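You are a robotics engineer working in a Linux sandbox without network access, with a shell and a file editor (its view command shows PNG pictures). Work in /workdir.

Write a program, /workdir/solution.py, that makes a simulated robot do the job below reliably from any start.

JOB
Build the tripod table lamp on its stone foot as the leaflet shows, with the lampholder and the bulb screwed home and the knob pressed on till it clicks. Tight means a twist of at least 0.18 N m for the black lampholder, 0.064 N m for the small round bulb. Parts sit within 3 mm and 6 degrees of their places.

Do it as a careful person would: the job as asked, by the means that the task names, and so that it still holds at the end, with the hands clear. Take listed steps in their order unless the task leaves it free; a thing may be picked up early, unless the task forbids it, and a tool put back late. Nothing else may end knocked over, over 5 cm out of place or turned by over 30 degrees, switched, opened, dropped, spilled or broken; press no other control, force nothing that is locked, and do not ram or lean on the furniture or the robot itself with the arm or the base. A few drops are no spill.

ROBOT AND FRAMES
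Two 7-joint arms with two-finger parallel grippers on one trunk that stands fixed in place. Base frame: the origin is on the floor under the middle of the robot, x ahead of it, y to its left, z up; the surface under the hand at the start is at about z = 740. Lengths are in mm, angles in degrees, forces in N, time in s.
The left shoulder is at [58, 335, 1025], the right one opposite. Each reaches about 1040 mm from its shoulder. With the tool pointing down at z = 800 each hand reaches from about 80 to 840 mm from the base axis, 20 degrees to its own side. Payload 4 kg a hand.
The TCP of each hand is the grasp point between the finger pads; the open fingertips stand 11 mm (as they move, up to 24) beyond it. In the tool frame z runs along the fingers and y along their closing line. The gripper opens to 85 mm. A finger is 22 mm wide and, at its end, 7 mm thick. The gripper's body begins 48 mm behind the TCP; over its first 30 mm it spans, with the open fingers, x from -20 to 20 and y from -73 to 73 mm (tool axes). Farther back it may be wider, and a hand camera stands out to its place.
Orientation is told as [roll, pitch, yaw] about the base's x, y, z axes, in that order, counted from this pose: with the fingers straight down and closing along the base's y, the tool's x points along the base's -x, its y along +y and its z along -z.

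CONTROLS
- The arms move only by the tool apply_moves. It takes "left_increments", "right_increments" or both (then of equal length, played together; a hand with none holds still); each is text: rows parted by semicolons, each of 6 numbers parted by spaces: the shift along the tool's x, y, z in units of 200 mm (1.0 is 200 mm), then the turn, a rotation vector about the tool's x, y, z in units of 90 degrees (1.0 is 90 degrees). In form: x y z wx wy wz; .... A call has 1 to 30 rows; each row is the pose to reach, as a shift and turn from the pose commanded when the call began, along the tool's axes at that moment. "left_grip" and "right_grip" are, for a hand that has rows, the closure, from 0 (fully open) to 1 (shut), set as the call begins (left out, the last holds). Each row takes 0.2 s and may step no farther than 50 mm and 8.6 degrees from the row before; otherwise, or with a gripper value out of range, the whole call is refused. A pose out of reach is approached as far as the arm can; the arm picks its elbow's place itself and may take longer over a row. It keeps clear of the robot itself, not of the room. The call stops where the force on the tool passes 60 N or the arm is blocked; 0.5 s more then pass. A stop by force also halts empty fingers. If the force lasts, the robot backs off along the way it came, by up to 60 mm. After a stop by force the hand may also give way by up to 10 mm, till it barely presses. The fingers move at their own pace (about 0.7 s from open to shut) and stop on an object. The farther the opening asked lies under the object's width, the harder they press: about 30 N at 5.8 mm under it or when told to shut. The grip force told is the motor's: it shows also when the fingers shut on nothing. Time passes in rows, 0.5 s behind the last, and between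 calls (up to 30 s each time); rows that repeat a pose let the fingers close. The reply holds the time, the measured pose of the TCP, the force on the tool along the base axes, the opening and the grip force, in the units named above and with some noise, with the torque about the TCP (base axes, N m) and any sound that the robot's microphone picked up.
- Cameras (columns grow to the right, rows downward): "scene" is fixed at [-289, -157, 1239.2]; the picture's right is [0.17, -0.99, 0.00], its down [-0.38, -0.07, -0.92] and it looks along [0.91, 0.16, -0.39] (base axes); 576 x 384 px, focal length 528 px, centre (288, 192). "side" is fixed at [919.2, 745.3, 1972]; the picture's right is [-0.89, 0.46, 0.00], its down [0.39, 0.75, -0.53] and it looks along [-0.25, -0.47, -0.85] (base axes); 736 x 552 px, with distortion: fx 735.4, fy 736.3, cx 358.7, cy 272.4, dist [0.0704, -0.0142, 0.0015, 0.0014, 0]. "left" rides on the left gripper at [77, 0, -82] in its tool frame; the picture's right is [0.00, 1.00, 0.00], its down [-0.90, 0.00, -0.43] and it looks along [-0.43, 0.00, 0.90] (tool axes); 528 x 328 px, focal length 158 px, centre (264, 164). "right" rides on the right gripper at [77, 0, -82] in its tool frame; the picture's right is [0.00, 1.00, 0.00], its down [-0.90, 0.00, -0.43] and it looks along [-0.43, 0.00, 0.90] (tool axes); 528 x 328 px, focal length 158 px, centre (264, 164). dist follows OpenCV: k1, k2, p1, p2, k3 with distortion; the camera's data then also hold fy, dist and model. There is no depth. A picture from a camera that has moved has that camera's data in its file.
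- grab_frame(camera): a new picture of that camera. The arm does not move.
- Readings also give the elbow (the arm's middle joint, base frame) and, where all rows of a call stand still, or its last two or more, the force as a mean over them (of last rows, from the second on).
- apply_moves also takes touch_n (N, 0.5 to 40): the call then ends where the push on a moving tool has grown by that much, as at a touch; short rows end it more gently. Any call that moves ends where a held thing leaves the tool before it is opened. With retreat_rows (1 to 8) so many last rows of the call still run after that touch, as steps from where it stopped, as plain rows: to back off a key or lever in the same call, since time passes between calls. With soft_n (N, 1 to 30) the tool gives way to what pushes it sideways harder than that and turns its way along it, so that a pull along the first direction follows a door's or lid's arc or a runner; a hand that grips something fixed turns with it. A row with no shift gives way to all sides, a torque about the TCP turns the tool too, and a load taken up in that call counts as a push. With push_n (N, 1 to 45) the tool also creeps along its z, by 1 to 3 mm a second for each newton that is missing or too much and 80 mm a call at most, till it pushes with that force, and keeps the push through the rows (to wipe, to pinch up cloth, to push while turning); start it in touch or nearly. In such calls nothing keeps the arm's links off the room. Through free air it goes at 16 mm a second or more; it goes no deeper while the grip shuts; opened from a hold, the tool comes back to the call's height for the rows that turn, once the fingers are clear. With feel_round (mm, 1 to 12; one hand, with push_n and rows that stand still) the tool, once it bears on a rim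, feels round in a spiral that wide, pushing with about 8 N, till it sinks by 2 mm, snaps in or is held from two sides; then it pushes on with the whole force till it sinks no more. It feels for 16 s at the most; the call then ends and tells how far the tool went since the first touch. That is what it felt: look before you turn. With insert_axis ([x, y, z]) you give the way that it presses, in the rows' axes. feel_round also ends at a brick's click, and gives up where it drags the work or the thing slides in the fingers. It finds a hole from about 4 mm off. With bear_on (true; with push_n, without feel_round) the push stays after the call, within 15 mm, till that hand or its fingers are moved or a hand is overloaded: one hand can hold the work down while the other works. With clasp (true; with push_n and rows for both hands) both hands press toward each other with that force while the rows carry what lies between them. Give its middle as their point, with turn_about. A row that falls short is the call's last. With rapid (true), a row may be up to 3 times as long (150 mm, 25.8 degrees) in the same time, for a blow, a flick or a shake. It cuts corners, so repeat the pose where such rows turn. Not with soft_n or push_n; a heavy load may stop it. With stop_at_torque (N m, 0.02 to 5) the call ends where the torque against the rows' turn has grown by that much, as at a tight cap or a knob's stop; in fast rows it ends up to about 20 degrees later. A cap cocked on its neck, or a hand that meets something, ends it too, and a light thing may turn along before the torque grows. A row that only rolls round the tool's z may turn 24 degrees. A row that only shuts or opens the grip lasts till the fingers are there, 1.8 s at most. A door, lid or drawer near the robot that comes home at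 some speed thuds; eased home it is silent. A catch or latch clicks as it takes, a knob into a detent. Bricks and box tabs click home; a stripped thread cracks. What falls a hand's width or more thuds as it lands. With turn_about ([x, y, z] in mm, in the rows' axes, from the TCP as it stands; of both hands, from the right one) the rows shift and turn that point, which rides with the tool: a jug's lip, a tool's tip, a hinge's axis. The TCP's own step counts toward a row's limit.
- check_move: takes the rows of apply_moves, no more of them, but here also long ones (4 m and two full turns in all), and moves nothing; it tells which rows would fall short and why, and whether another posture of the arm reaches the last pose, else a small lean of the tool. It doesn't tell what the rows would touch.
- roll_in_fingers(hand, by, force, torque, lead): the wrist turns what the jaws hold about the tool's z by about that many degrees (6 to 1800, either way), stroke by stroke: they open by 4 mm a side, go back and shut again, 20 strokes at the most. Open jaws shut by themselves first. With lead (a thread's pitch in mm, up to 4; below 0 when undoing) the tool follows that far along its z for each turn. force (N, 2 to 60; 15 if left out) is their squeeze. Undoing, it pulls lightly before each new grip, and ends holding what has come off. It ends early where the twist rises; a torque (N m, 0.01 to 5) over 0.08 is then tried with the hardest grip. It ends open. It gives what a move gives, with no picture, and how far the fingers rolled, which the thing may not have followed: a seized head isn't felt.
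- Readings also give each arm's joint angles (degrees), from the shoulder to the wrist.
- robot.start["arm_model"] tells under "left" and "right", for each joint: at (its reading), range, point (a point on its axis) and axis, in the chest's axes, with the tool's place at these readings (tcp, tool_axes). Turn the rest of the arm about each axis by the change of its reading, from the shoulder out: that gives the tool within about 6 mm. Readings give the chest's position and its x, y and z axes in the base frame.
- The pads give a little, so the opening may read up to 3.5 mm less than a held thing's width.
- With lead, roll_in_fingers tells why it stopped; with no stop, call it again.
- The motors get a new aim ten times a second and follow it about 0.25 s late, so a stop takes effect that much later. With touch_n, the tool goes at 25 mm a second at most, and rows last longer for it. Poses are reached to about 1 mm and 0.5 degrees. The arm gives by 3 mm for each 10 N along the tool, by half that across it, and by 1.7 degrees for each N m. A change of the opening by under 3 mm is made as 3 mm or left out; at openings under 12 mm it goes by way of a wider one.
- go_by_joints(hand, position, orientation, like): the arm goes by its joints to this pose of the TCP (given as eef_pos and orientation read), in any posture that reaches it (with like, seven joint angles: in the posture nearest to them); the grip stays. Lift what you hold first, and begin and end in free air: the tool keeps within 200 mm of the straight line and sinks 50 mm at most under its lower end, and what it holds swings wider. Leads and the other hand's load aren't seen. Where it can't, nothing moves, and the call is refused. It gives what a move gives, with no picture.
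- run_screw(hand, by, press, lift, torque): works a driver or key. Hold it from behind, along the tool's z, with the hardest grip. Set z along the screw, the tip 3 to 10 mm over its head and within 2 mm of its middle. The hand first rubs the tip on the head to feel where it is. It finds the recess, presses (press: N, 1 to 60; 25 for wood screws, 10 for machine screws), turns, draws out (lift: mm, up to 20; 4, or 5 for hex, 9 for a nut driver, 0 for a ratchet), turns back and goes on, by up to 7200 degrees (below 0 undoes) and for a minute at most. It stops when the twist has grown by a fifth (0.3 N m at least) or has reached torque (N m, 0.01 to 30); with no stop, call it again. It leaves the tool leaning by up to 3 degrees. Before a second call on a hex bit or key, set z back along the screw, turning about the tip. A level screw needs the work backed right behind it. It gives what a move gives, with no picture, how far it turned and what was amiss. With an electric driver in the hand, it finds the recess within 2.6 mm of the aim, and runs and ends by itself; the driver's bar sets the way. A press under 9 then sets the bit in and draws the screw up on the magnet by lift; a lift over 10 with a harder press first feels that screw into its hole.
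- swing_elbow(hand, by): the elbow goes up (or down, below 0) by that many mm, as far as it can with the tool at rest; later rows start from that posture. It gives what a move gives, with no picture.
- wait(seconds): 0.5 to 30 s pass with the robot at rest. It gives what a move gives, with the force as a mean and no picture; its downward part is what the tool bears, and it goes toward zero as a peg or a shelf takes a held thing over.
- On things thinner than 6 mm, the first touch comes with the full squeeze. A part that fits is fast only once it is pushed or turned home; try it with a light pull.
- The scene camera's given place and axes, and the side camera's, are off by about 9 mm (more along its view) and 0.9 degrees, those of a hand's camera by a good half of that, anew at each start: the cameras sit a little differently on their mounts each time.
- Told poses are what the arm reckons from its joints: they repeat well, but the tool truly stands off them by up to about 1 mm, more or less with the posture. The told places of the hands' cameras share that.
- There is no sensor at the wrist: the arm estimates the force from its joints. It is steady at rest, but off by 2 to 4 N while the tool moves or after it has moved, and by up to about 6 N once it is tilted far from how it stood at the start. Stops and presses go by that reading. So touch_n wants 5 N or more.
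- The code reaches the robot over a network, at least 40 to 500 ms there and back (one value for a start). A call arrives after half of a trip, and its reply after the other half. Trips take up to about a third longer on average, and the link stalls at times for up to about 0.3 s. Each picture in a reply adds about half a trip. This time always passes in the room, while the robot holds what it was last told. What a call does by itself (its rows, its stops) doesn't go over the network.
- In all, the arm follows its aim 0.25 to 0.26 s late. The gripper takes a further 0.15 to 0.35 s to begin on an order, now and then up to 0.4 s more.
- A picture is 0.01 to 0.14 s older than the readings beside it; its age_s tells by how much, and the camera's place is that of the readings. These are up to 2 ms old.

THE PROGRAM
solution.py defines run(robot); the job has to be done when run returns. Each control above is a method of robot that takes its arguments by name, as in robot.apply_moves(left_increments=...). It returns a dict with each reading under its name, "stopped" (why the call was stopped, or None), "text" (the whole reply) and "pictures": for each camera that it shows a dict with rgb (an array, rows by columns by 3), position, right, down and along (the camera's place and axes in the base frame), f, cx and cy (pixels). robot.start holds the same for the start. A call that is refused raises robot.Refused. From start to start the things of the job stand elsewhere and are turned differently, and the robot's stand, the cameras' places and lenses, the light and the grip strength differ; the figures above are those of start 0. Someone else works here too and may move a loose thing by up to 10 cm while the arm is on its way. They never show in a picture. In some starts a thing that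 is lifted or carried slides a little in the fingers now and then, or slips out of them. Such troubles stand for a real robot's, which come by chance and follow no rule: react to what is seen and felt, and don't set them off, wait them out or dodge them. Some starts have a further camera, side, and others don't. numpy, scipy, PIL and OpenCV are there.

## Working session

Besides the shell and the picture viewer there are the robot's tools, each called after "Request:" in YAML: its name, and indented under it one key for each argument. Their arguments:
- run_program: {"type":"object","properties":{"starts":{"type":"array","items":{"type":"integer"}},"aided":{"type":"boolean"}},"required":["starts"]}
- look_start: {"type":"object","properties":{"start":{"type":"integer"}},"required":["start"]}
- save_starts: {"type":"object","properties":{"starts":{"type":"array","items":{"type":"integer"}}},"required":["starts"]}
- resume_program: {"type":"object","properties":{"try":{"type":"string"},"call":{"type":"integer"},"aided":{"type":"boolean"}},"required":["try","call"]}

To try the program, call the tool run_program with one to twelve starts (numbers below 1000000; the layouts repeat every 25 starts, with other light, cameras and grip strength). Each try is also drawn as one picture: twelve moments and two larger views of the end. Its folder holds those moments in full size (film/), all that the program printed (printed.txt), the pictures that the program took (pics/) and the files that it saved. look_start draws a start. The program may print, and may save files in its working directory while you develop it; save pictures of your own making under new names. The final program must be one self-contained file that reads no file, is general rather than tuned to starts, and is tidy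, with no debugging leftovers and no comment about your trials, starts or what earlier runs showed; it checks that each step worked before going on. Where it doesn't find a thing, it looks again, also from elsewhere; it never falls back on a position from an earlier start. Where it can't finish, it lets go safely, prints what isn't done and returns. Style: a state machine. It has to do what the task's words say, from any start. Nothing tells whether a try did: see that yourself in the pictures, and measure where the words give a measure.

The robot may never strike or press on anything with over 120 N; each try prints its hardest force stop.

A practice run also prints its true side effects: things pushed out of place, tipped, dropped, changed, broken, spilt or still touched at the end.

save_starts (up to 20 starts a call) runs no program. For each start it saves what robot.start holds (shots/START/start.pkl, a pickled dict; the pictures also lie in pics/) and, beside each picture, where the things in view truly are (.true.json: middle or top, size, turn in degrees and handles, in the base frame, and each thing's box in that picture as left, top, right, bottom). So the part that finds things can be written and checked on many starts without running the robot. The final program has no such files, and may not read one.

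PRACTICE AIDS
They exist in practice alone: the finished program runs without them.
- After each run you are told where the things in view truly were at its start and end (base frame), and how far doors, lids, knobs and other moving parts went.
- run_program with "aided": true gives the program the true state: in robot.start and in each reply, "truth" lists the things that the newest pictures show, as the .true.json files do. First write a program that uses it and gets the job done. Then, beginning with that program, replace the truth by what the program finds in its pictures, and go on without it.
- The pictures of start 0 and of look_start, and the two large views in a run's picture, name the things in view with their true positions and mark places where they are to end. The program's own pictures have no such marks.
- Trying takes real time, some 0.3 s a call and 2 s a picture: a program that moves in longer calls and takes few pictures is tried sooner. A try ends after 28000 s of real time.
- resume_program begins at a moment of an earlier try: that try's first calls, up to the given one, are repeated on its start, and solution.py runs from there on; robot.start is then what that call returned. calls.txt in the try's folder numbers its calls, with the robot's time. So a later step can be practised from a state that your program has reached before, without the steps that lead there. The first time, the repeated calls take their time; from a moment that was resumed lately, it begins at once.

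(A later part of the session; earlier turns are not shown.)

```bash
cd /workdir; cat src/e_scene.py src/f_hands.py src/g_bench.py
```

```text
# ---------------------------------------------------------------- the scene

CELL = 4.0
MAP_CORNER, MAP_SIZE = np.array([-400.0, -1200.0]), np.array([480, 600])
TRAVEL_MARGIN = 12.0
TRAVEL_FLOOR = TABLE_Z + ROD_TOP + 30


class Scene:
    """The things on the table, and which of them have been put on the foot."""

    def __init__(self):
        self.things = {}
        self.fitted = {}

    def __getitem__(self, name):
        return self.things[name]

    def add(self, thing):
        self.things[thing.name] = thing
        return thing

    def standing(self, without=()):
        """All things but those named; what sits on the foot goes with it."""
        for name, frame in self.fitted.items():
            self.things[name].frame = self.things["foot"].frame * frame
        return [thing for name, thing in self.things.items() if name not in without]

    def cloud(self, without=()):
        return np.vstack([np.zeros((0, 3))] + [thing.cloud for thing in self.standing(without)])


class Heights:
    """The tops of all things as a map, grown by a margin."""

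    def __init__(self, cloud, margin=TRAVEL_MARGIN):
        tops = np.full(MAP_SIZE, TABLE_Z, np.float32)
        np.maximum.at(tops, self.cells(cloud), cloud[:, 2])
        size = 2 * int(np.ceil(margin / CELL)) + 1
        self.tops = cv2.dilate(tops, cv2.getStructuringElement(cv2.MORPH_ELLIPSE, (size, size))) + margin

    @staticmethod
    def cells(points):
        return tuple(((points[:, :2] - MAP_CORNER) / CELL).astype(int).clip(0, MAP_SIZE - 1).T)

    def lift(self, pose, skin):
        """How much higher the hand and its load must be to pass over everything."""
        points = pose.out(skin)
        return float((self.tops[self.cells(points)] - points[:, 2]).max())

    def above(self, pose, skin):
        return pose.shifted(UP * max(0.0, self.lift(pose, skin)))


def clearance(pose, opening, cloud, cap=15.0):
    """The gap between the hand and the nearest of these points."""
    local = pose.into(cloud)
    local = local[(np.abs(local[:, 0] - 24) < 84 + cap) & (np.abs(local[:, 1]) < 75 + cap) & (local[:, 2] < 25 + cap)]
    gap = cap
    for solid in hand_solids(opening):
        low, high = solid.corners.min(axis=0) - cap, solid.corners.max(axis=0) + cap
        near = local[np.all((local > low) & (local < high), axis=1)]
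        if len(near):
            gap = min(gap, float(solid.distance(near).min()))
    return gap


def routes(arm, start, goal, skin):
    """Ways from one pose to another, each as a rise, a crossing and a descent; the roomier ones first."""
    a, b = arm.polar(start), arm.polar(goal)
    extent = max(norm(goal.p - start.p), 3 * abs(b[3] - a[3]), 5 * abs(b[4] - a[4]), 10 * abs(b[0] - a[0]))
    shares = np.linspace(0, 1, int(extent / 14) + 2)
    level = max(a[2], b[2])
    floor = TRAVEL_FLOOR - min(((pose.out(skin) - pose.p)[:, 2].min() for pose in (start, goal)))
    near = norm(goal.p - start.p) < 130
    if near:
        yield [], [start.toward(goal, share) for share in shares[1:]], []
    first = level if near else max(level, floor)
    for z in list(first + np.arange(0, 200, 30)) + list(np.arange(first - 30, level - 1, -30)):
        for bow, upright in ((0, 0), (-70, 0), (70, 0), (0, 1), (-150, 0)):
            way = a + (b - a) * shares[:, None]
            way[:, 1] += bow * np.sin(np.pi * shares)
            way[:, 2] = z
            way[:, 4] *= 1 - upright * np.sin(np.pi * shares)
            crossing = [arm.from_polar(polar) for polar in way]
            rise = [arm.from_polar(np.r_[a[:2], h, a[3:]]) for h in np.arange(z, a[2] + 3, -14)[::-1]]
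            descent = [arm.from_polar(np.r_[b[:2], h, b[3:]]) for h in np.arange(z - 14, b[2] + 3, -14)]
            yield rise, crossing[1:], descent + [goal]


def find_route(arm, start, goal, skin, heights):
    """The first way that is in reach and clear of everything, or None."""
    least = min(0.0, arm.ease(start), arm.ease(goal)) - 1
    for route in routes(arm, start, goal, skin):
        if all(arm.ease(pose) >= least and heights.lift(pose, skin) < 2 for leg in route for pose in leg):
            return route
    return None


# ---------------------------------------------------------------- grips

TILTS = {25: 0, 15: 2, 35: 3, 0: 6, 45: 8, 55: 14, -15: 16}
ROUND = np.arange(0, 360, 15)
LEG_HEAD = np.array([-41.0, 0, 106.0])


class Part:
    """How a part is held: its width there, the height of the pads' lowest corner on it, and how far above that they bear."""

    def __init__(self, width, low, bearing_at, seat, spins=ROUND, tilts=TILTS, slack=16.0):
        self.width, self.low, self.bearing_at, self.seat = width, low, bearing_at, seat
        self.spins, self.tilts, self.wide = spins, tilts, min(FULL_OPENING, width + slack)

    def grips(self):
        """The ways to hold it, as (cost, the tool in the part's frame)."""
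        for tilt, cost in self.tilts.items():
            side, t = (1 if tilt >= 0 else -1), np.radians(abs(tilt))
            ahead = (PAD_HALF - 0.1 * abs(tilt) - self.bearing_at * np.sin(t)) / np.cos(t)
            R = tool_axes(0, tilt)
            grip = Frame(np.array([-side * ahead, 0, self.low]) - R @ (-side * PAD_HALF, 0, finger_tip(self.width)), R)
            for half_turn in (0, 180)[:1 if self.spins is ROUND else 2]:
                yield cost, standing(0, 0, 0, half_turn) * grip


class Leg(Part):
    def grips(self):
        for lean, cost in ((15, 0), (7, 1), (25, 1), (0, 3), (35, 5), (-10, 8), (-20, 12)):
            for x, z, extra in ((-26, 84, 0), (-31, 93, 2), (-35, 103, 5)):
                for azimuth, tilt, more in ((0, -lean, 0), (180, lean, 0)):
                    R = tool_axes(azimuth, tilt)
                    yield cost + extra + more, Frame(np.array([x, 0, z]) - R[:, 2] * (finger_tip(self.width) - 11), R)


PARTS = {
    "knob": Part(22, 4, 7, 23, tilts={15: 0, 25: 2, 35: 6}),
    "leg": Leg(10, 0, 0, FOOT_TOP - SOCKET_DEPTH, spins=(0,), slack=10),
    "collar": Part(41, 2.5, 8, 110),
    "bead": Part(26, 2.5, 6, 126),
    "sleeve": Part(15, 3, 8, 142),
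    "cup": Part(62, 2, 6, 158),
    "holder": Part(26, 17, 9, 161, tilts={0: 0}),
    "cover": Part(33, 15, 10, 161),
    "bulb": Part(40, 36, 11, 175, tilts={0: 0}),
    "tube": Part(56, 66, 14, 161, slack=22),
    "shade": Part(62, 83, 10, 161, spins=(0, 120, 240), slack=18),
}


def part_of(name):
    return PARTS[name.split()[0]]


def levelled(frame, pivot=(0, 0, 0)):
    """The nearest pose with a level closing line that leaves this point of the tool where it is."""
    pose = Pose(frame.p, bearing(frame.R[:, 1]) + 90, np.degrees(np.arctan2(frame.R[2, 0], -frame.R[2, 2])))
    return pose.shifted(frame.out(pivot) - pose.out(pivot))


def spun(frame, angle):
    return frame * standing(0, 0, 0, angle)


def merit(arm, frames, opening, cloud):
    """How good a row of tool poses is for this arm, or None if it won't do; the first of them is the deepest."""
    poses = [levelled(frame) for frame in frames]
    ease = min(arm.ease(pose) for pose in poses)
    if ease < 0:
        return None
    room = clearance(poses[0], opening, cloud)
    for a, b in zip(poses, poses[1:]):
        if room < 0.5:
            break
        steps = int(norm(b.p - a.p) / 14) + 1
        room = min([room] + [clearance(a.shifted((b.p - a.p) * (i + 1) / steps), opening, cloud) for i in range(steps)])
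    if room < 0.5:
        return None
    return -14 * np.exp(-ease / 18) - 20 * np.exp(-room / 3) - abs(arm.twist(poses[0])) / 60


class Hand(Arm):
    """An arm with its camera and what it holds."""

    def __init__(self, robot, side):
        super().__init__(robot, side)
        self.mount = Mount()
        self.load, self.hold = None, None

    @property
    def skin(self):
        points = hand_skin(self.opening)
        return np.vstack([points, self.hold.out(self.load.shape.cloud)]) if self.load else points

    def rest(self, seconds=0.5):
        self.reply = self.robot.wait(seconds=seconds)

    def look(self):
        self.rest()
        if self.load:
            self.load.frame = self.tool * self.hold
        picture = self.robot.grab_frame(camera=self.side)["pictures"][self.side]
        keep(self, picture)  #dbg
        return View(picture, self.mount, self.tool, self.opening)

    def pose_for(self, frame):
        """The tool pose that puts the load at this frame."""
        return self.near(levelled(frame * self.hold.inverse(), self.hold.p))

    def near(self, pose):
        return Pose(pose.p, self.aim.azimuth + wrap(pose.azimuth - self.aim.azimuth), pose.tilt)

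    def parked(self):
        return self.from_polar((50 * self.outward, 340, 1100, 0, 0))


# ---------------------------------------------------------------- moving and measuring

def thinned(start, poses, step, turn_step):
    """Leaves out the poses that rows of this length can skip."""
    kept, last = [], start
    for pose, following in zip(poses, poses[1:]):
        if norm(following.p - last.p) > step or np.hypot(following.azimuth - last.azimuth, following.tilt - last.tilt) > turn_step:
            kept.append(pose)
            last = pose
    return kept + poses[-1:]


class Bench:
    """The two hands and the scene they work in."""

    def __init__(self, robot):
        self.robot = robot
        self.hands = [Hand(robot, "left"), Hand(robot, "right")]
        self.scene = Scene()
        self.busy = list(self.hands)

    def obstacles(self, hand):
        return self.scene.cloud([hand.load.name] if hand.load else [])

    def move(self, hand, *waypoints, **options):
        stopped = hand.follow([hand.near(pose) for pose in waypoints], **options)
        if stopped:
            raise Trouble("the %s hand was stopped: %s" % (hand.side, stopped))

    def cross(self, hand, goal, step=45.0):
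        """Goes over everything to the lowest free place above the goal."""
        heights, skin = Heights(self.obstacles(hand)), hand.skin
        start, end = heights.above(hand.aim, skin), heights.above(hand.unwound(goal), skin)
        start, end = (heights.above(hand.from_polar(hand.polar(pose)), skin) if hand.ease(pose) < 0 else pose for pose in (start, end))
        route = find_route(hand, start, end, skin, heights)
        if route is None:
            raise Trouble("the %s hand has no free way" % hand.side)
        for stretch in ([start] * (norm(start.p - hand.aim.p) > 1) + route[0], route[1], route[2]):
            if stretch and hand.follow(thinned(hand.aim, stretch, step, step / 5.5), step, step / 5.5):
                raise Trouble("the %s hand was stopped on its way: %s" % (hand.side, hand.reply["stopped"]))

    def travel(self, hand, goal, step=45.0):
        for other in self.busy:
            if other is not hand:
                self.cross(other, other.parked())
        self.busy = [hand]
        self.cross(hand, goal, step)

    def look_down(self, hand, point, azimuth, tilt, distance):
        """A picture with the camera straight above this point, or as near to that as is free."""
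        pose = Pose(np.asarray(point, float) + UP * distance - tool_axes(azimuth, tilt) @ CAMERA_MOUNT.p, azimuth, tilt)
        self.travel(hand, pose)
        return hand.look()

    def plan(self, name, targets, hands=None):
        """Chooses the hand, the grip, and the part's turn where it is taken and where it is put."""
        thing, part = self.scene[name], part_of(name)
        cloud = self.scene.cloud([name])
        best = None
        for cost, grip in sorted(part.grips(), key=lambda way: way[0]):
            if best and -cost - 1 < best[0]:
                break
            for hand in hands or self.hands:
                def scored(paths):
                    merits = [(merit(hand, [frame * grip for frame in path], part.wide, cloud), path) for path in paths]
                    return max(((m, path) for m, path in merits if m is not None), key=lambda entry: entry[0], default=None)
                take = scored([spun(thing.frame, spin).shifted(UP * z) for z in (0, 35)] for spin in part.spins)
                put = take and scored([spun(frame, spin) for frame in path] for path in targets for spin in part.spins)
                if put and (not best or take[0] + put[0] - cost > best[0]):
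                    best = (take[0] + put[0] - cost, hand, grip, take[1][0].yaw - thing.frame.yaw, put[1])
        if not best:
            raise Trouble("no grip on the %s is in reach and clear" % name)
        return best[1:]
```

```bash
cd /workdir; cat build.py hooks.py x1.py x2.py mock.py dev.py g5.py
```

```text
import glob,sys,re
final='final' in sys.argv
extra=[a for a in sys.argv[1:] if a.endswith('.py')]
src=''.join(open(f).read() for f in sorted(glob.glob('/workdir/src/*.py')))
if final:
    src=''.join(l for l in src.splitlines(True) if not l.rstrip().endswith('#dbg'))
else:
    src+='\n'+open('/workdir/hooks.py').read()
    for e in extra: src+='\n'+open(e).read()
compile(src,'s','exec')
open('/workdir/solution.py','w').write(src)
print(len(src.splitlines()),'lines')
import pickle,time,builtins,os,sys,traceback
np.set_printoptions(precision=2,suppress=True,linewidth=170)
SHOTS=[]; T0=time.time(); TAG=['']
def log(*a):
    builtins.print('[%d|%d]'%(time.time()-T0,len(SHOTS)),*[('%.2f'%x if isinstance(x,float) else x) for x in a],file=open('log.txt','a'))
def keep(hand,picture):
    SHOTS.append(dict(tag=TAG[0],cam=hand.side,pic=picture,last={k:v for k,v in hand.reply.items() if k not in('pictures','text','truth')},mount=hand.mount.offset.copy(),known=hand.mount.known))
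def dump():
    pickle.dump(SHOTS,open('shots.pkl','wb'))
def note(hand,what=''):
    r=hand.reply; snd=[l for l in r['text'].splitlines() if 'sound' in l.lower() or 'heard' in l.lower()]
    log(what,hand.side,'p',hand.tool.p,'d',hand.tool.p-hand.aim.p,'F',hand.force,'op',hand.opening,'g',hand.read('gripper_force'),'stop',r['stopped'],snd,'J',np.round(hand.read('joint angles')).astype(int),'ease %.0f tw %.0f'%(hand.ease(hand.aim),hand.twist(hand.aim)))
def scene_from_truth(truth):
    S=Scene(); legs=[]
    by={}
    for t in truth:
        n=t['name']; k=next((k for k in('foot','rack','board','collar','bead','cup','tube','shade','holder','bulb','knob','cover','neck') if k in n),None)
        if n=='oak lamp leg' or k is None: continue
        k={'neck':'sleeve'}.get(k,k)
        S.add(Thing(k,standing(*t['centre'][:2],t['foot_top_z'][0],t['yaw']-(90 if k=='foot' else 0))))
    for i in range(3):
        S.add(Thing('leg %d'%i,S['rack'].frame*RACK_SLOTS[i]))
    return S
class Traced:
    def __init__(s,robot): s.robot=robot; s.start=robot.start; s.Refused=robot.Refused; s.n=0
    def __getattr__(s,name):
        f=getattr(s.robot,name)
        def call(**k):
            r=f(**k); s.n+=1
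            if name=='grab_frame': txt='#%d'%len(SHOTS)
            else:
                h=k.get('hand') or ('left' if 'left_increments' in k else 'right' if 'right_increments' in k else None)
                a={x:(('%d rows -> '%(y.count(';')+1))+str(np.array([float(q) for q in y.split(';')[-1].split()])*[200,200,200,90,90,90]) if x.endswith('increments') else y) for x,y in k.items()}
                extra=[l for l in r['text'].splitlines() if not l.startswith(('left_','right_','chest','t: ','left joints allow','right joints allow'))]
                txt='%s'%a
                if h and h+'_eef_pos' in r: txt+='\n      => t%s p%s o%s F%s T%s op%s J%s'%(r['t'],r[h+'_eef_pos'],r[h+'_orientation'],r[h+'_wrist_force'],r[h+'_torque'],r[h+'_opening'],np.round(r[h+'_joint angles']).astype(int))
                if extra: txt+='\n      !! '+' | '.join(extra)
            builtins.print(s.n,name,txt,file=open('trace.txt','a'))
            return r
        return call

def start_no():
    try: return int(os.getcwd().split('start')[-1])
    except Exception: return 0
def paths_for(B,name):
    F=B.scene['foot'].frame; P=part_of(name)
    if name=='knob': return [[F*standing(SHAFT_OUT,0,z) for z in (P.seat,SHAFT_TOP+25)]]
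    if name.startswith('leg'):
        return [[F*standing(0,0,0,a)*standing(SOCKET_OUT+x,0,z) for x,z in((0,P.seat),(0,FOOT_TOP+6),(16,FOOT_TOP+20))] for a in SOCKET_ANGLES if a not in USED]
    top={'cover':195,'bulb':195,'tube':243,'shade':254}.get(name,ROD_TOP)
    return [[F*standing(0,0,z) for z in (P.seat,top+14)]]
USED=[]
def calibrate(B,h):
    F=B.scene['foot']; V=[]; TAG[0]='cal'
    for nm,tw,tilt,d,off in(('foot',-80,25,300,0),('foot',0,30,300,0),('foot',80,25,300,0),('board',70,0,200,0),('board',-70,10,200,0),('board',0,0,200,0)):
        p=B.scene[nm].frame.p; b=bearing(p-h.shoulder)
        V.append(B.look_down(h,p,b+tw,tilt,d))
    T=[t for t in B.scene.standing() if not t.name.startswith('leg') and t.name not in('knob','holder','cup')]
    fr={t:(30,30,1,0,0,30 if t.name in('foot','board','rack') else 0) for t in T}
    seat_camera(V); log(h.mount.offset); fit(V,fr,(4,3,2),B.scene.standing(),mounts=[h.mount])
    fit(V,fr,(2,1.5,1.5),B.scene.standing(),mounts=[h.mount]); log('mount',h.side,h.mount.offset)
    for t in T: log(t.name,t.frame.p,t.frame.yaw,support(V,t,T))
def pick(B,name,h,grip,spin):
    t=B.scene[name]; P=part_of(name); TAG[0]='pick '+name
    g=levelled(spun(t.frame,spin)*grip)
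    if abs(h.opening-P.wide)>3: h.set_opening(P.wide)
    leg=name.startswith('leg')
    V=[B.look_down(h,t.frame.out(LEG_HEAD) if leg else t.frame.p+UP*t.shape.height,g.azimuth,g.tilt,150)]
    B.travel(h,g.shifted(UP*25)); V.append(h.look())
    p0=t.frame.p.copy()
    if leg:
        Rk=B.scene['rack']; fit(V,{Rk:(30,30,.7,0,0,30)},(3,2,1.5,1.5),B.scene.standing()); t.frame=Rk.frame*RACK_SLOTS[int(name[-1])]
        t2=Thing(name,t.frame); fit(V,{t2:(.2,.2,.3,1,1,1)},(2,1.5,1.5),[],axes=t.frame.R); f=t.frame.inverse()*t2.frame; log('leg vs rack',f.p,turn_of(f.R))
    else: fit(V,{t:(30,30,.7,0,0,0)},(4,2,1.5,1.5),B.scene.standing())
    log(name,'seen',t.frame.p,t.frame.p-p0,turn_of(standing(0,0,0,-t.frame.yaw).R@t.frame.R),support(V,t,B.scene.standing()))
    g=levelled(spun(t.frame,spin)*grip)
    B.move(h,g.shifted(UP*20)); B.move(h,g,g,step=8); note(h,'at grip'); h.look()
    h.set_opening(0); h.look(); note(h,'shut')
    t.frame=spun(t.frame,spin); h.load=t; h.hold=h.tool.inverse()*t.frame; h.hold.p[1]=0
    B.move(h,h.aim.shifted(UP*25),step=6); note(h,'lifted'); held(B,h)
def held(B,h):
    v=h.look(); t=h.load; f0=t.frame
    fit([v],{t:(2,.3,1,.2,2,0)},(3,2,1.5),[],axes=h.tool.R)
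    log('held',(t.frame.p-f0.p)@h.tool.R,turn_of(h.tool.R.T@t.frame.R@f0.R.T@h.tool.R),support([v],t))
    return v
def aim_at(B,name,h,path):
    F=B.scene['foot']; TAG[0]='put '+name; rel=[F.frame.inverse()*f for f in path]
    g=h.pose_for(path[-1])
    V=[B.look_down(h,F.frame.p+UP*ROD_TOP if name in('collar','bead','sleeve','cup','holder') else path[0].p,g.azimuth,g.tilt,150)]
    B.travel(h,g); V.append(held(B,h)); p0=F.frame.p.copy(); y0=F.frame.yaw
    fit(V,{F:(30,30,1,0,0,30)},(3,2,1.5,1.5),B.scene.standing())
    log('foot',F.frame.p,F.frame.p-p0,F.frame.yaw-y0,support(V,F,B.scene.standing()))
    return [F.frame*r for r in rel]
def height(B,h): return (h.tool*h.hold).p[2]-B.scene['foot'].frame.p[2]
def lower(B,h,frame,touch=6,step=2.0):
    g=h.pose_for(frame); s=h.follow([g],step=step,touch_n=touch); note(h,'lower %.1f'%height(B,h)); return s
def release(B,h,name,frame):
    h.set_opening(part_of(name).wide if not name.startswith('leg') else 17); note(h,'open')
    B.scene.fitted[name]=B.scene['foot'].frame.inverse()*frame; h.load=None; h.look()
def run(robot):
    robot=Traced(robot); B=Bench(robot); B.scene=scene_from_truth(robot.start['truth']); h=B.hands[HAND]
    try: job(B,h)
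    except Exception: log(traceback.format_exc())
    dump()

def feel(B,h,width=3,push=8):
    ax=h.aim.R.T@-UP
    h.play([h.aim]*2,push_n=push,feel_round=width,insert_axis=[float(x) for x in ax]); note(h,'feel %.1f'%height(B,h))
    log([l for l in h.reply['text'].splitlines() if not l.startswith(('left','right_','chest'))])
HAND=1
def sync(h):
    p=h.measured(h.aim.azimuth); e=Rotation.from_matrix(p.R@np.diag([-1.,1,-1])).as_euler('xyz',degrees=True)
    h.reply=h.robot.go_by_joints(hand=h.side,position=[float(x) for x in p.p],orientation=[float(x) for x in e],like=h.read('joint angles')); h.aim=p; note(h,'sync')
def job(B,h):
    calibrate(B,h)
    k=start_no()//25
    name='leg 0'
    h,grip,spin,path=B.plan(name,paths_for(B,name)[k:k+1] if k else paths_for(B,name)[:1],[h]); g=levelled(grip); log('plan',name,g.p,g.azimuth,g.tilt,spin,path[0].yaw)
    pick(B,name,h,grip,spin)
    path=aim_at(B,name,h,path); S=path[0].shifted(UP*14)
    def at(x,y,z): return h.pose_for(S*Frame((x,y,z),turn((0,1.0,0))))
    def off(): return S.into((h.tool*h.hold).p)
    B.move(h,h.pose_for(path[2]),at(0,0,10),step=10)
    def probe(x,y):
        B.move(h,at(x+2,y+2,10),step=4); B.move(h,at(x,y,6),at(x,y,2),step=2); o1=off(); f0=h.force
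        s=h.follow([at(x,y,-4.5)],step=1.0,touch_n=9); o2=off(); f=(h.force-f0)@S.R
        log('probe',(x,y),'err',o1-(x,y,2),'before',o1,'after',o2,'F',f,'IN' if o2[2]<-2.8 else '',bool(s))
        B.move(h,h.aim.shifted(UP*9),step=3)
    for x,y in [(0,0),(0,0),(.5,0),(-.5,0),(1,0),(-1,0),(0,.5),(0,-.5),(0,1),(0,-1),(0,0),(1.5,0),(-1.5,0),(0,1.5),(0,-1.5),(0,0),(2,0),(-2,0),(0,0)]: probe(x,y)
    B.move(h,at(10,0,20)); h.look(); sync(h); B.move(h,at(10,0,30)); note(h)
from dev import *
import copy
exec(open('/workdir/hooks.py').read())
def log(*a): print(*[('%.2f'%x if isinstance(x,float) else x) for x in a])
class Fake:
    def __init__(s,i):
        s.start=start(i); s.r=dict(s.start); s.r['stopped']=None; s.n=0
    def apply_moves(s,**k):
        s.r=dict(s.r)
        for h in('left','right'):
            if h+'_increments' in k:
                rows=np.array([[float(x) for x in r.split()] for r in k[h+'_increments'].split(';')]); s.n+=len(rows)
                f=toolof(s.r,h)*Frame(rows[-1,:3]*200,turn(rows[-1,3:]*90))
                s.r[h+'_eef_pos']=f.p; s.r[h+'_orientation']=Rotation.from_matrix(f.R@np.diag([-1.,1,-1])).as_euler('xyz',degrees=True)
            if h+'_grip' in k: s.r[h+'_opening']=85*(1-k[h+'_grip'])
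        return s.r
    def wait(s,**k): return s.r
    def grab_frame(s,camera): return s.start
    def check_move(s,**k): return {'text':'ok'}
def full_truth(i):
    T=truth(i)
    return T
import dev
dev.log=log; dev.keep=lambda *a:None
import pickle,glob,time,sys,os,json
src=''.join(open(f).read() for f in sorted(glob.glob('/workdir/src/*.py')))
exec(compile(src,'all','exec'))
from mont import mont
from truth import truth,start
np.set_printoptions(precision=2,suppress=True,linewidth=160)
def toolof(r,h): return Frame(r[h+'_eef_pos'],Rotation.from_euler('xyz',r[h+'_orientation'],degrees=True).as_matrix()@np.diag([-1.,1,-1]))
def camtool(p):
    u,_,vt=np.linalg.svd(np.array([p['right'],p['down'],p['along']]).T)
    return Frame(p['position'],u@vt)*CAMERA_MOUNT.inverse()
def load(run,M=None,usecam=False):
    M=M or {'left':Mount(),'right':Mount()}; W=[]
    for s in pickle.load(open(run+'/shots.pkl','rb')):
        h=s['cam']
        if 'last' in s: v=View(s['pic'],M[h],camtool(s['pic']) if usecam else toolof(s['last'],h),s['last'][h+'_opening'])
        else: v=View(s['pic'],M[h],camtool(s['pic']),s['opening'])
        v.rgb=s['pic']['rgb']; v.side=h; W.append(v)
    return W,M
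def overlay(v,things,sc=3,box=None,others=(),around=None,half=70):
    im=cv2.resize(np.clip(v.image,0,255).astype(np.uint8),None,fx=sc,fy=sc,interpolation=cv2.INTER_CUBIC)
    for t in things:
        P,n,s,g,_=v.edges(t,1.5,others)
        for u,a,b in zip((v.project(P)[0]+.5)*sc-.5,s,g):
            cv2.circle(im,(int(round(u[0])),int(round(u[1]))),1,(0,255,0) if abs(a)<1 and b>6 else (255,0,255),-1)
    if around is not None:
        u=np.clip(v.project(np.array(around,float))[0],half,v.size-half).astype(int); box=(u[0]-half,u[1]-half,u[0]+half,u[1]+half)
    if box: im=im[box[1]*sc:box[3]*sc,box[0]*sc:box[2]*sc]
    return im
def cal0():
    offs,things=pickle.load(open('/workdir/tmp/cal0.pkl','rb'))
    W,M=load('/workdir/runs/005_start0')
    for h in M: M[h].offset=offs[h]; M[h].known=True
    return W,M,[Thing(n,Frame(p,R)) for n,p,R in things]
def rect(v,frame,xs,zs,res=0.2):
    x,z=np.meshgrid(np.arange(xs[0],xs[1],res),np.arange(zs[1],zs[0],-res))
    P=frame.out(np.stack([x,0*x,z],-1)); u,d=v.project(P); u=u.astype(np.float32)
    return cv2.remap(v.rgb,u[...,0],u[...,1],cv2.INTER_CUBIC)
def loadk(run):
    W=[]
    for s in pickle.load(open(run+'/shots.pkl','rb')):
        h=s['cam']; m=Mount(); m.offset=s['mount']; m.known=s['known']
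        v=View(s['pic'],m,toolof(s['last'],h),s['last'][h+'_opening']); v.rgb=s['pic']['rgb']; v.side=h; v.tag=s['tag']; v.last=s['last']; W.append(v)
    return W
exec(open('/workdir/hooks.py').read())
def log(*a): print(*[('%.2f'%x if isinstance(x,float) else x) for x in a])
def keep(*a): pass
def residuals(pairs,others,reach=1.5,label=''):
    """pairs: (view, thing). Per edge primitive: offset outward (horizontal) and up, in mm."""
    sh=pairs[0][1].shape
    for k,e in enumerate(sh.edges):
        A=[];b=[];w=[];P=[]
        for v,t in pairs:
            s1=copy.copy(sh); s1.edges=[e]; t1=Thing(t.name,t.frame,s1)
            pts,n,shift,g,_=v.edges(t1,reach,[o for o in others if o.name!=t.name]+[t])
            if not len(pts): continue
            allp,_,out,_,_=s1.outline(t.frame.into(v.camera.p)); loc=t.frame.into(pts)
            o=out[np.linalg.norm(loc[:,None]-allp[None],axis=2).argmin(1)]*[1,1,0]; o=unit(o)@t.frame.R.T
            pull,_=v.pulls(pts,n); A.append(np.c_[(pull*o).sum(1),pull@t.frame.R[:,2]]); b.append(shift); w.append(np.clip((g-4)/12,0,1)); P.append(loc)
        if not A: continue
        A=np.vstack(A);b=np.concatenate(b);w=np.concatenate(w);P=np.vstack(P); x=np.zeros(2)
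        for _ in range(8):
            r=w/(1+((b-A@x)/.3)**2); H=A.T@(A*r[:,None])+np.eye(2)*.05; x=np.linalg.solve(H,A.T@(r*b))
        print('%s %2d n=%4d w=%.2f at r=%.1f z=%.1f  d_out=%.2f d_z=%.2f +-%s mad=%.2f'%(label,k,len(b),w.mean(),np.hypot(P[:,0],P[:,1]).mean(),P[:,2].mean(),x[0],x[1],np.sqrt(np.diag(np.linalg.inv(H)))*.3,np.median(abs(b-A@x)[w>.3]) if (w>.3).any() else -1))
from dev import *
W=loadk(sys.argv[1]); idx=eval(sys.argv[2]); 
box=eval(sys.argv[3]) if len(sys.argv)>3 else (164,110,364,310)
sc=float(sys.argv[4]) if len(sys.argv)>4 else 2.3
mont([W[i].rgb[box[1]:box[3],box[0]:box[2]] for i in idx],int(1900/((box[2]-box[0])*sc)),sc,labels=['%d %s'%(i,W[i].tag) for i in idx])
```

```bash
cd /workdir; cat mont.py truth.py; ls runs; ls start0/pics; cat start0/pics/000_scene.json; cat shots/0/pics/*scene.true.json | head -80
```

```text
import sys,pickle,numpy as np,cv2
def mont(ims,cols=2,scale=1.0,out='/workdir/tmp/m.png',labels=None):
    ims=[cv2.resize(np.ascontiguousarray(i),None,fx=scale,fy=scale,interpolation=cv2.INTER_CUBIC) for i in ims]
    h=max(i.shape[0] for i in ims); w=max(i.shape[1] for i in ims)
    rows=(len(ims)+cols-1)//cols
    W=np.zeros((rows*h,cols*w,3),np.uint8)
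    for k,i in enumerate(ims):
        if i.ndim==2: i=np.dstack([i]*3)
        i=np.ascontiguousarray(i)
        if labels: cv2.putText(i,str(labels[k]),(3,14),0,0.5,(255,255,0),1)
        W[k//cols*h:k//cols*h+i.shape[0],k%cols*w:k%cols*w+i.shape[1]]=i
    cv2.imwrite(out,W[...,::-1])
if __name__=='__main__':
    S=pickle.load(open(sys.argv[1]+'/shots.pkl','rb'))
    idx=eval(sys.argv[2]) if len(sys.argv)>2 else range(len(S))
    mont([S[i]['pic']['rgb'] for i in idx],int(sys.argv[3]) if len(sys.argv)>3 else 2,float(sys.argv[4]) if len(sys.argv)>4 else 1.5,labels=[f"{i} {S[i]['tag']}" for i in idx])
import json,glob,pickle,numpy as np
def truth(i):
    T={}
    for f in sorted(glob.glob(f'/workdir/shots/{i}/pics/*.true.json')):
        for t in json.load(open(f))['things']:
            T[(t['name'],tuple(t['centre']))]=t
    return list(T.values())
def start(i): return pickle.load(open(f'/workdir/shots/{i}/start.pkl','rb'))
003_start7
004_start0
005_start0
006_start2
007_start3
007_start4
008_start14
008_start15
008_start17
008_start21
008_start24
009_start9
010_start9
011_start9
012_start9
013_start34
013_start59
013_start9
014_start34
014_start59
014_start9
000_left.json
000_left.png
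000_right.json
000_right.png
000_scene.json
000_scene.png
000_side.json
000_side.png
{"position": [-289.0, -157.0, 1239.2], "right": [0.1685, -0.9857, 0.0], "down": [-0.3848, -0.0658, -0.9207], "along": [0.9075, 0.1552, -0.3904], "f": 527.5, "cx": 288.0, "cy": 192.0, "age_s": 0.041}{"time_s": 0.0, "things": [{"name": "stone lamp foot", "centre": [647.0, -27.0, 825.0], "size": [140.0, 140.0, 170.0], "yaw": 134.0, "tilt": 0, "foot_top_z": [740.0, 910.0], "box": [278, 151, 347, 247]}, {"name": "oak lamp leg", "centre": [672.0, 154.0, 804.0], "size": [53.0, 10.0, 114.0], "yaw": -130.0, "tilt": 3, "foot_top_z": [746.0, 862.0], "box": [217, 162, 239, 215]}, {"name": "oak lamp leg", "centre": [704.0, 127.0, 804.0], "size": [53.0, 10.0, 114.0], "yaw": -130.0, "tilt": 3, "foot_top_z": [746.0, 862.0], "box": [234, 158, 255, 209]}, {"name": "oak lamp leg", "centre": [736.0, 100.0, 804.0], "size": [53.0, 10.0, 114.0], "yaw": -130.0, "tilt": 3, "foot_top_z": [746.0, 862.0], "box": [250, 154, 270, 204]}, {"name": "brass leg collar", "centre": [569.0, 122.0, 748.0], "size": [41.0, 41.0, 16.0], "yaw": -51.0, "tilt": 0, "foot_top_z": [740.0, 756.0], "box": [220, 231, 242, 248]}, {"name": "walnut bead", "centre": [405.0, -7.0, 766.0], "size": [26.0, 26.0, 16.0], "yaw": -134.0, "tilt": 0, "foot_top_z": [758.0, 774.0], "box": [271, 276, 287, 291]}, {"name": "brass neck sleeve", "centre": [364.0, -50.0, 766.0], "size": [15.0, 15.0, 16.0], "yaw": -134.0, "tilt": 0, "foot_top_z": [758.0, 774.0], "box": [297, 294, 307, 308]}, {"name": "brass lamp cup", "centre": [772.0, 346.0, 746.0], "size": [62.0, 62.0, 13.0], "yaw": -39.0, "tilt": 0, "foot_top_z": [740.0, 753.0], "box": [149, 185, 163, 200]}, {"name": "cream cover sleeve", "centre": [451.0, -51.0, 774.0], "size": [33.0, 33.0, 32.0], "yaw": -134.0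, "tilt": 0, "foot_top_z": [758.0, 790.0], "box": [301, 254, 321, 280]}, {"name": "opal diffuser tube", "centre": [671.0, 270.0, 786.0], "size": [56.0, 56.0, 92.0], "yaw": -114.0, "tilt": 0, "foot_top_z": [740.0, 832.0], "box": [161, 171, 191, 221]}, {"name": "navy lampshade", "centre": [548.0, -312.0, 787.0], "size": [150.0, 150.0, 95.0], "yaw": 121.0, "tilt": 0, "foot_top_z": [740.0, 835.0], "box": [420, 202, 517, 292]}, {"name": "black lampholder", "centre": [410.0, -94.0, 775.0], "size": [26.0, 26.0, 34.0], "yaw": -134.0, "tilt": 0, "foot_top_z": [758.0, 792.0], "box": [325, 269, 342, 296]}, {"name": "small round bulb", "centre": [368.0, -138.0, 779.0], "size": [40.0, 40.0, 67.0], "yaw": -134.0, "tilt": 0, "foot_top_z": [746.0, 813.0], "box": [347, 276, 374, 313]}, {"name": "black dimmer knob", "centre": [322.0, -93.0, 766.0], "size": [22.0, 22.0, 16.0], "yaw": -134.0, "tilt": 0, "foot_top_z": [758.0, 774.0], "box": [319, 312, 334, 330]}, {"name": "lamp fittings board", "centre": [387.0, -72.0, 753.0], "size": [180.0, 125.0, 26.0], "yaw": -134.0, "tilt": 0, "foot_top_z": [740.0, 766.0], "box": [253, 267, 388, 354]}, {"name": "leg rack", "centre": [702.0, 125.0, 751.0], "size": [85.0, 125.0, 22.0], "yaw": -130.0, "tilt": 0, "foot_top_z": [740.0, 762.0], "box": [211, 191, 281, 229]}]}
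```

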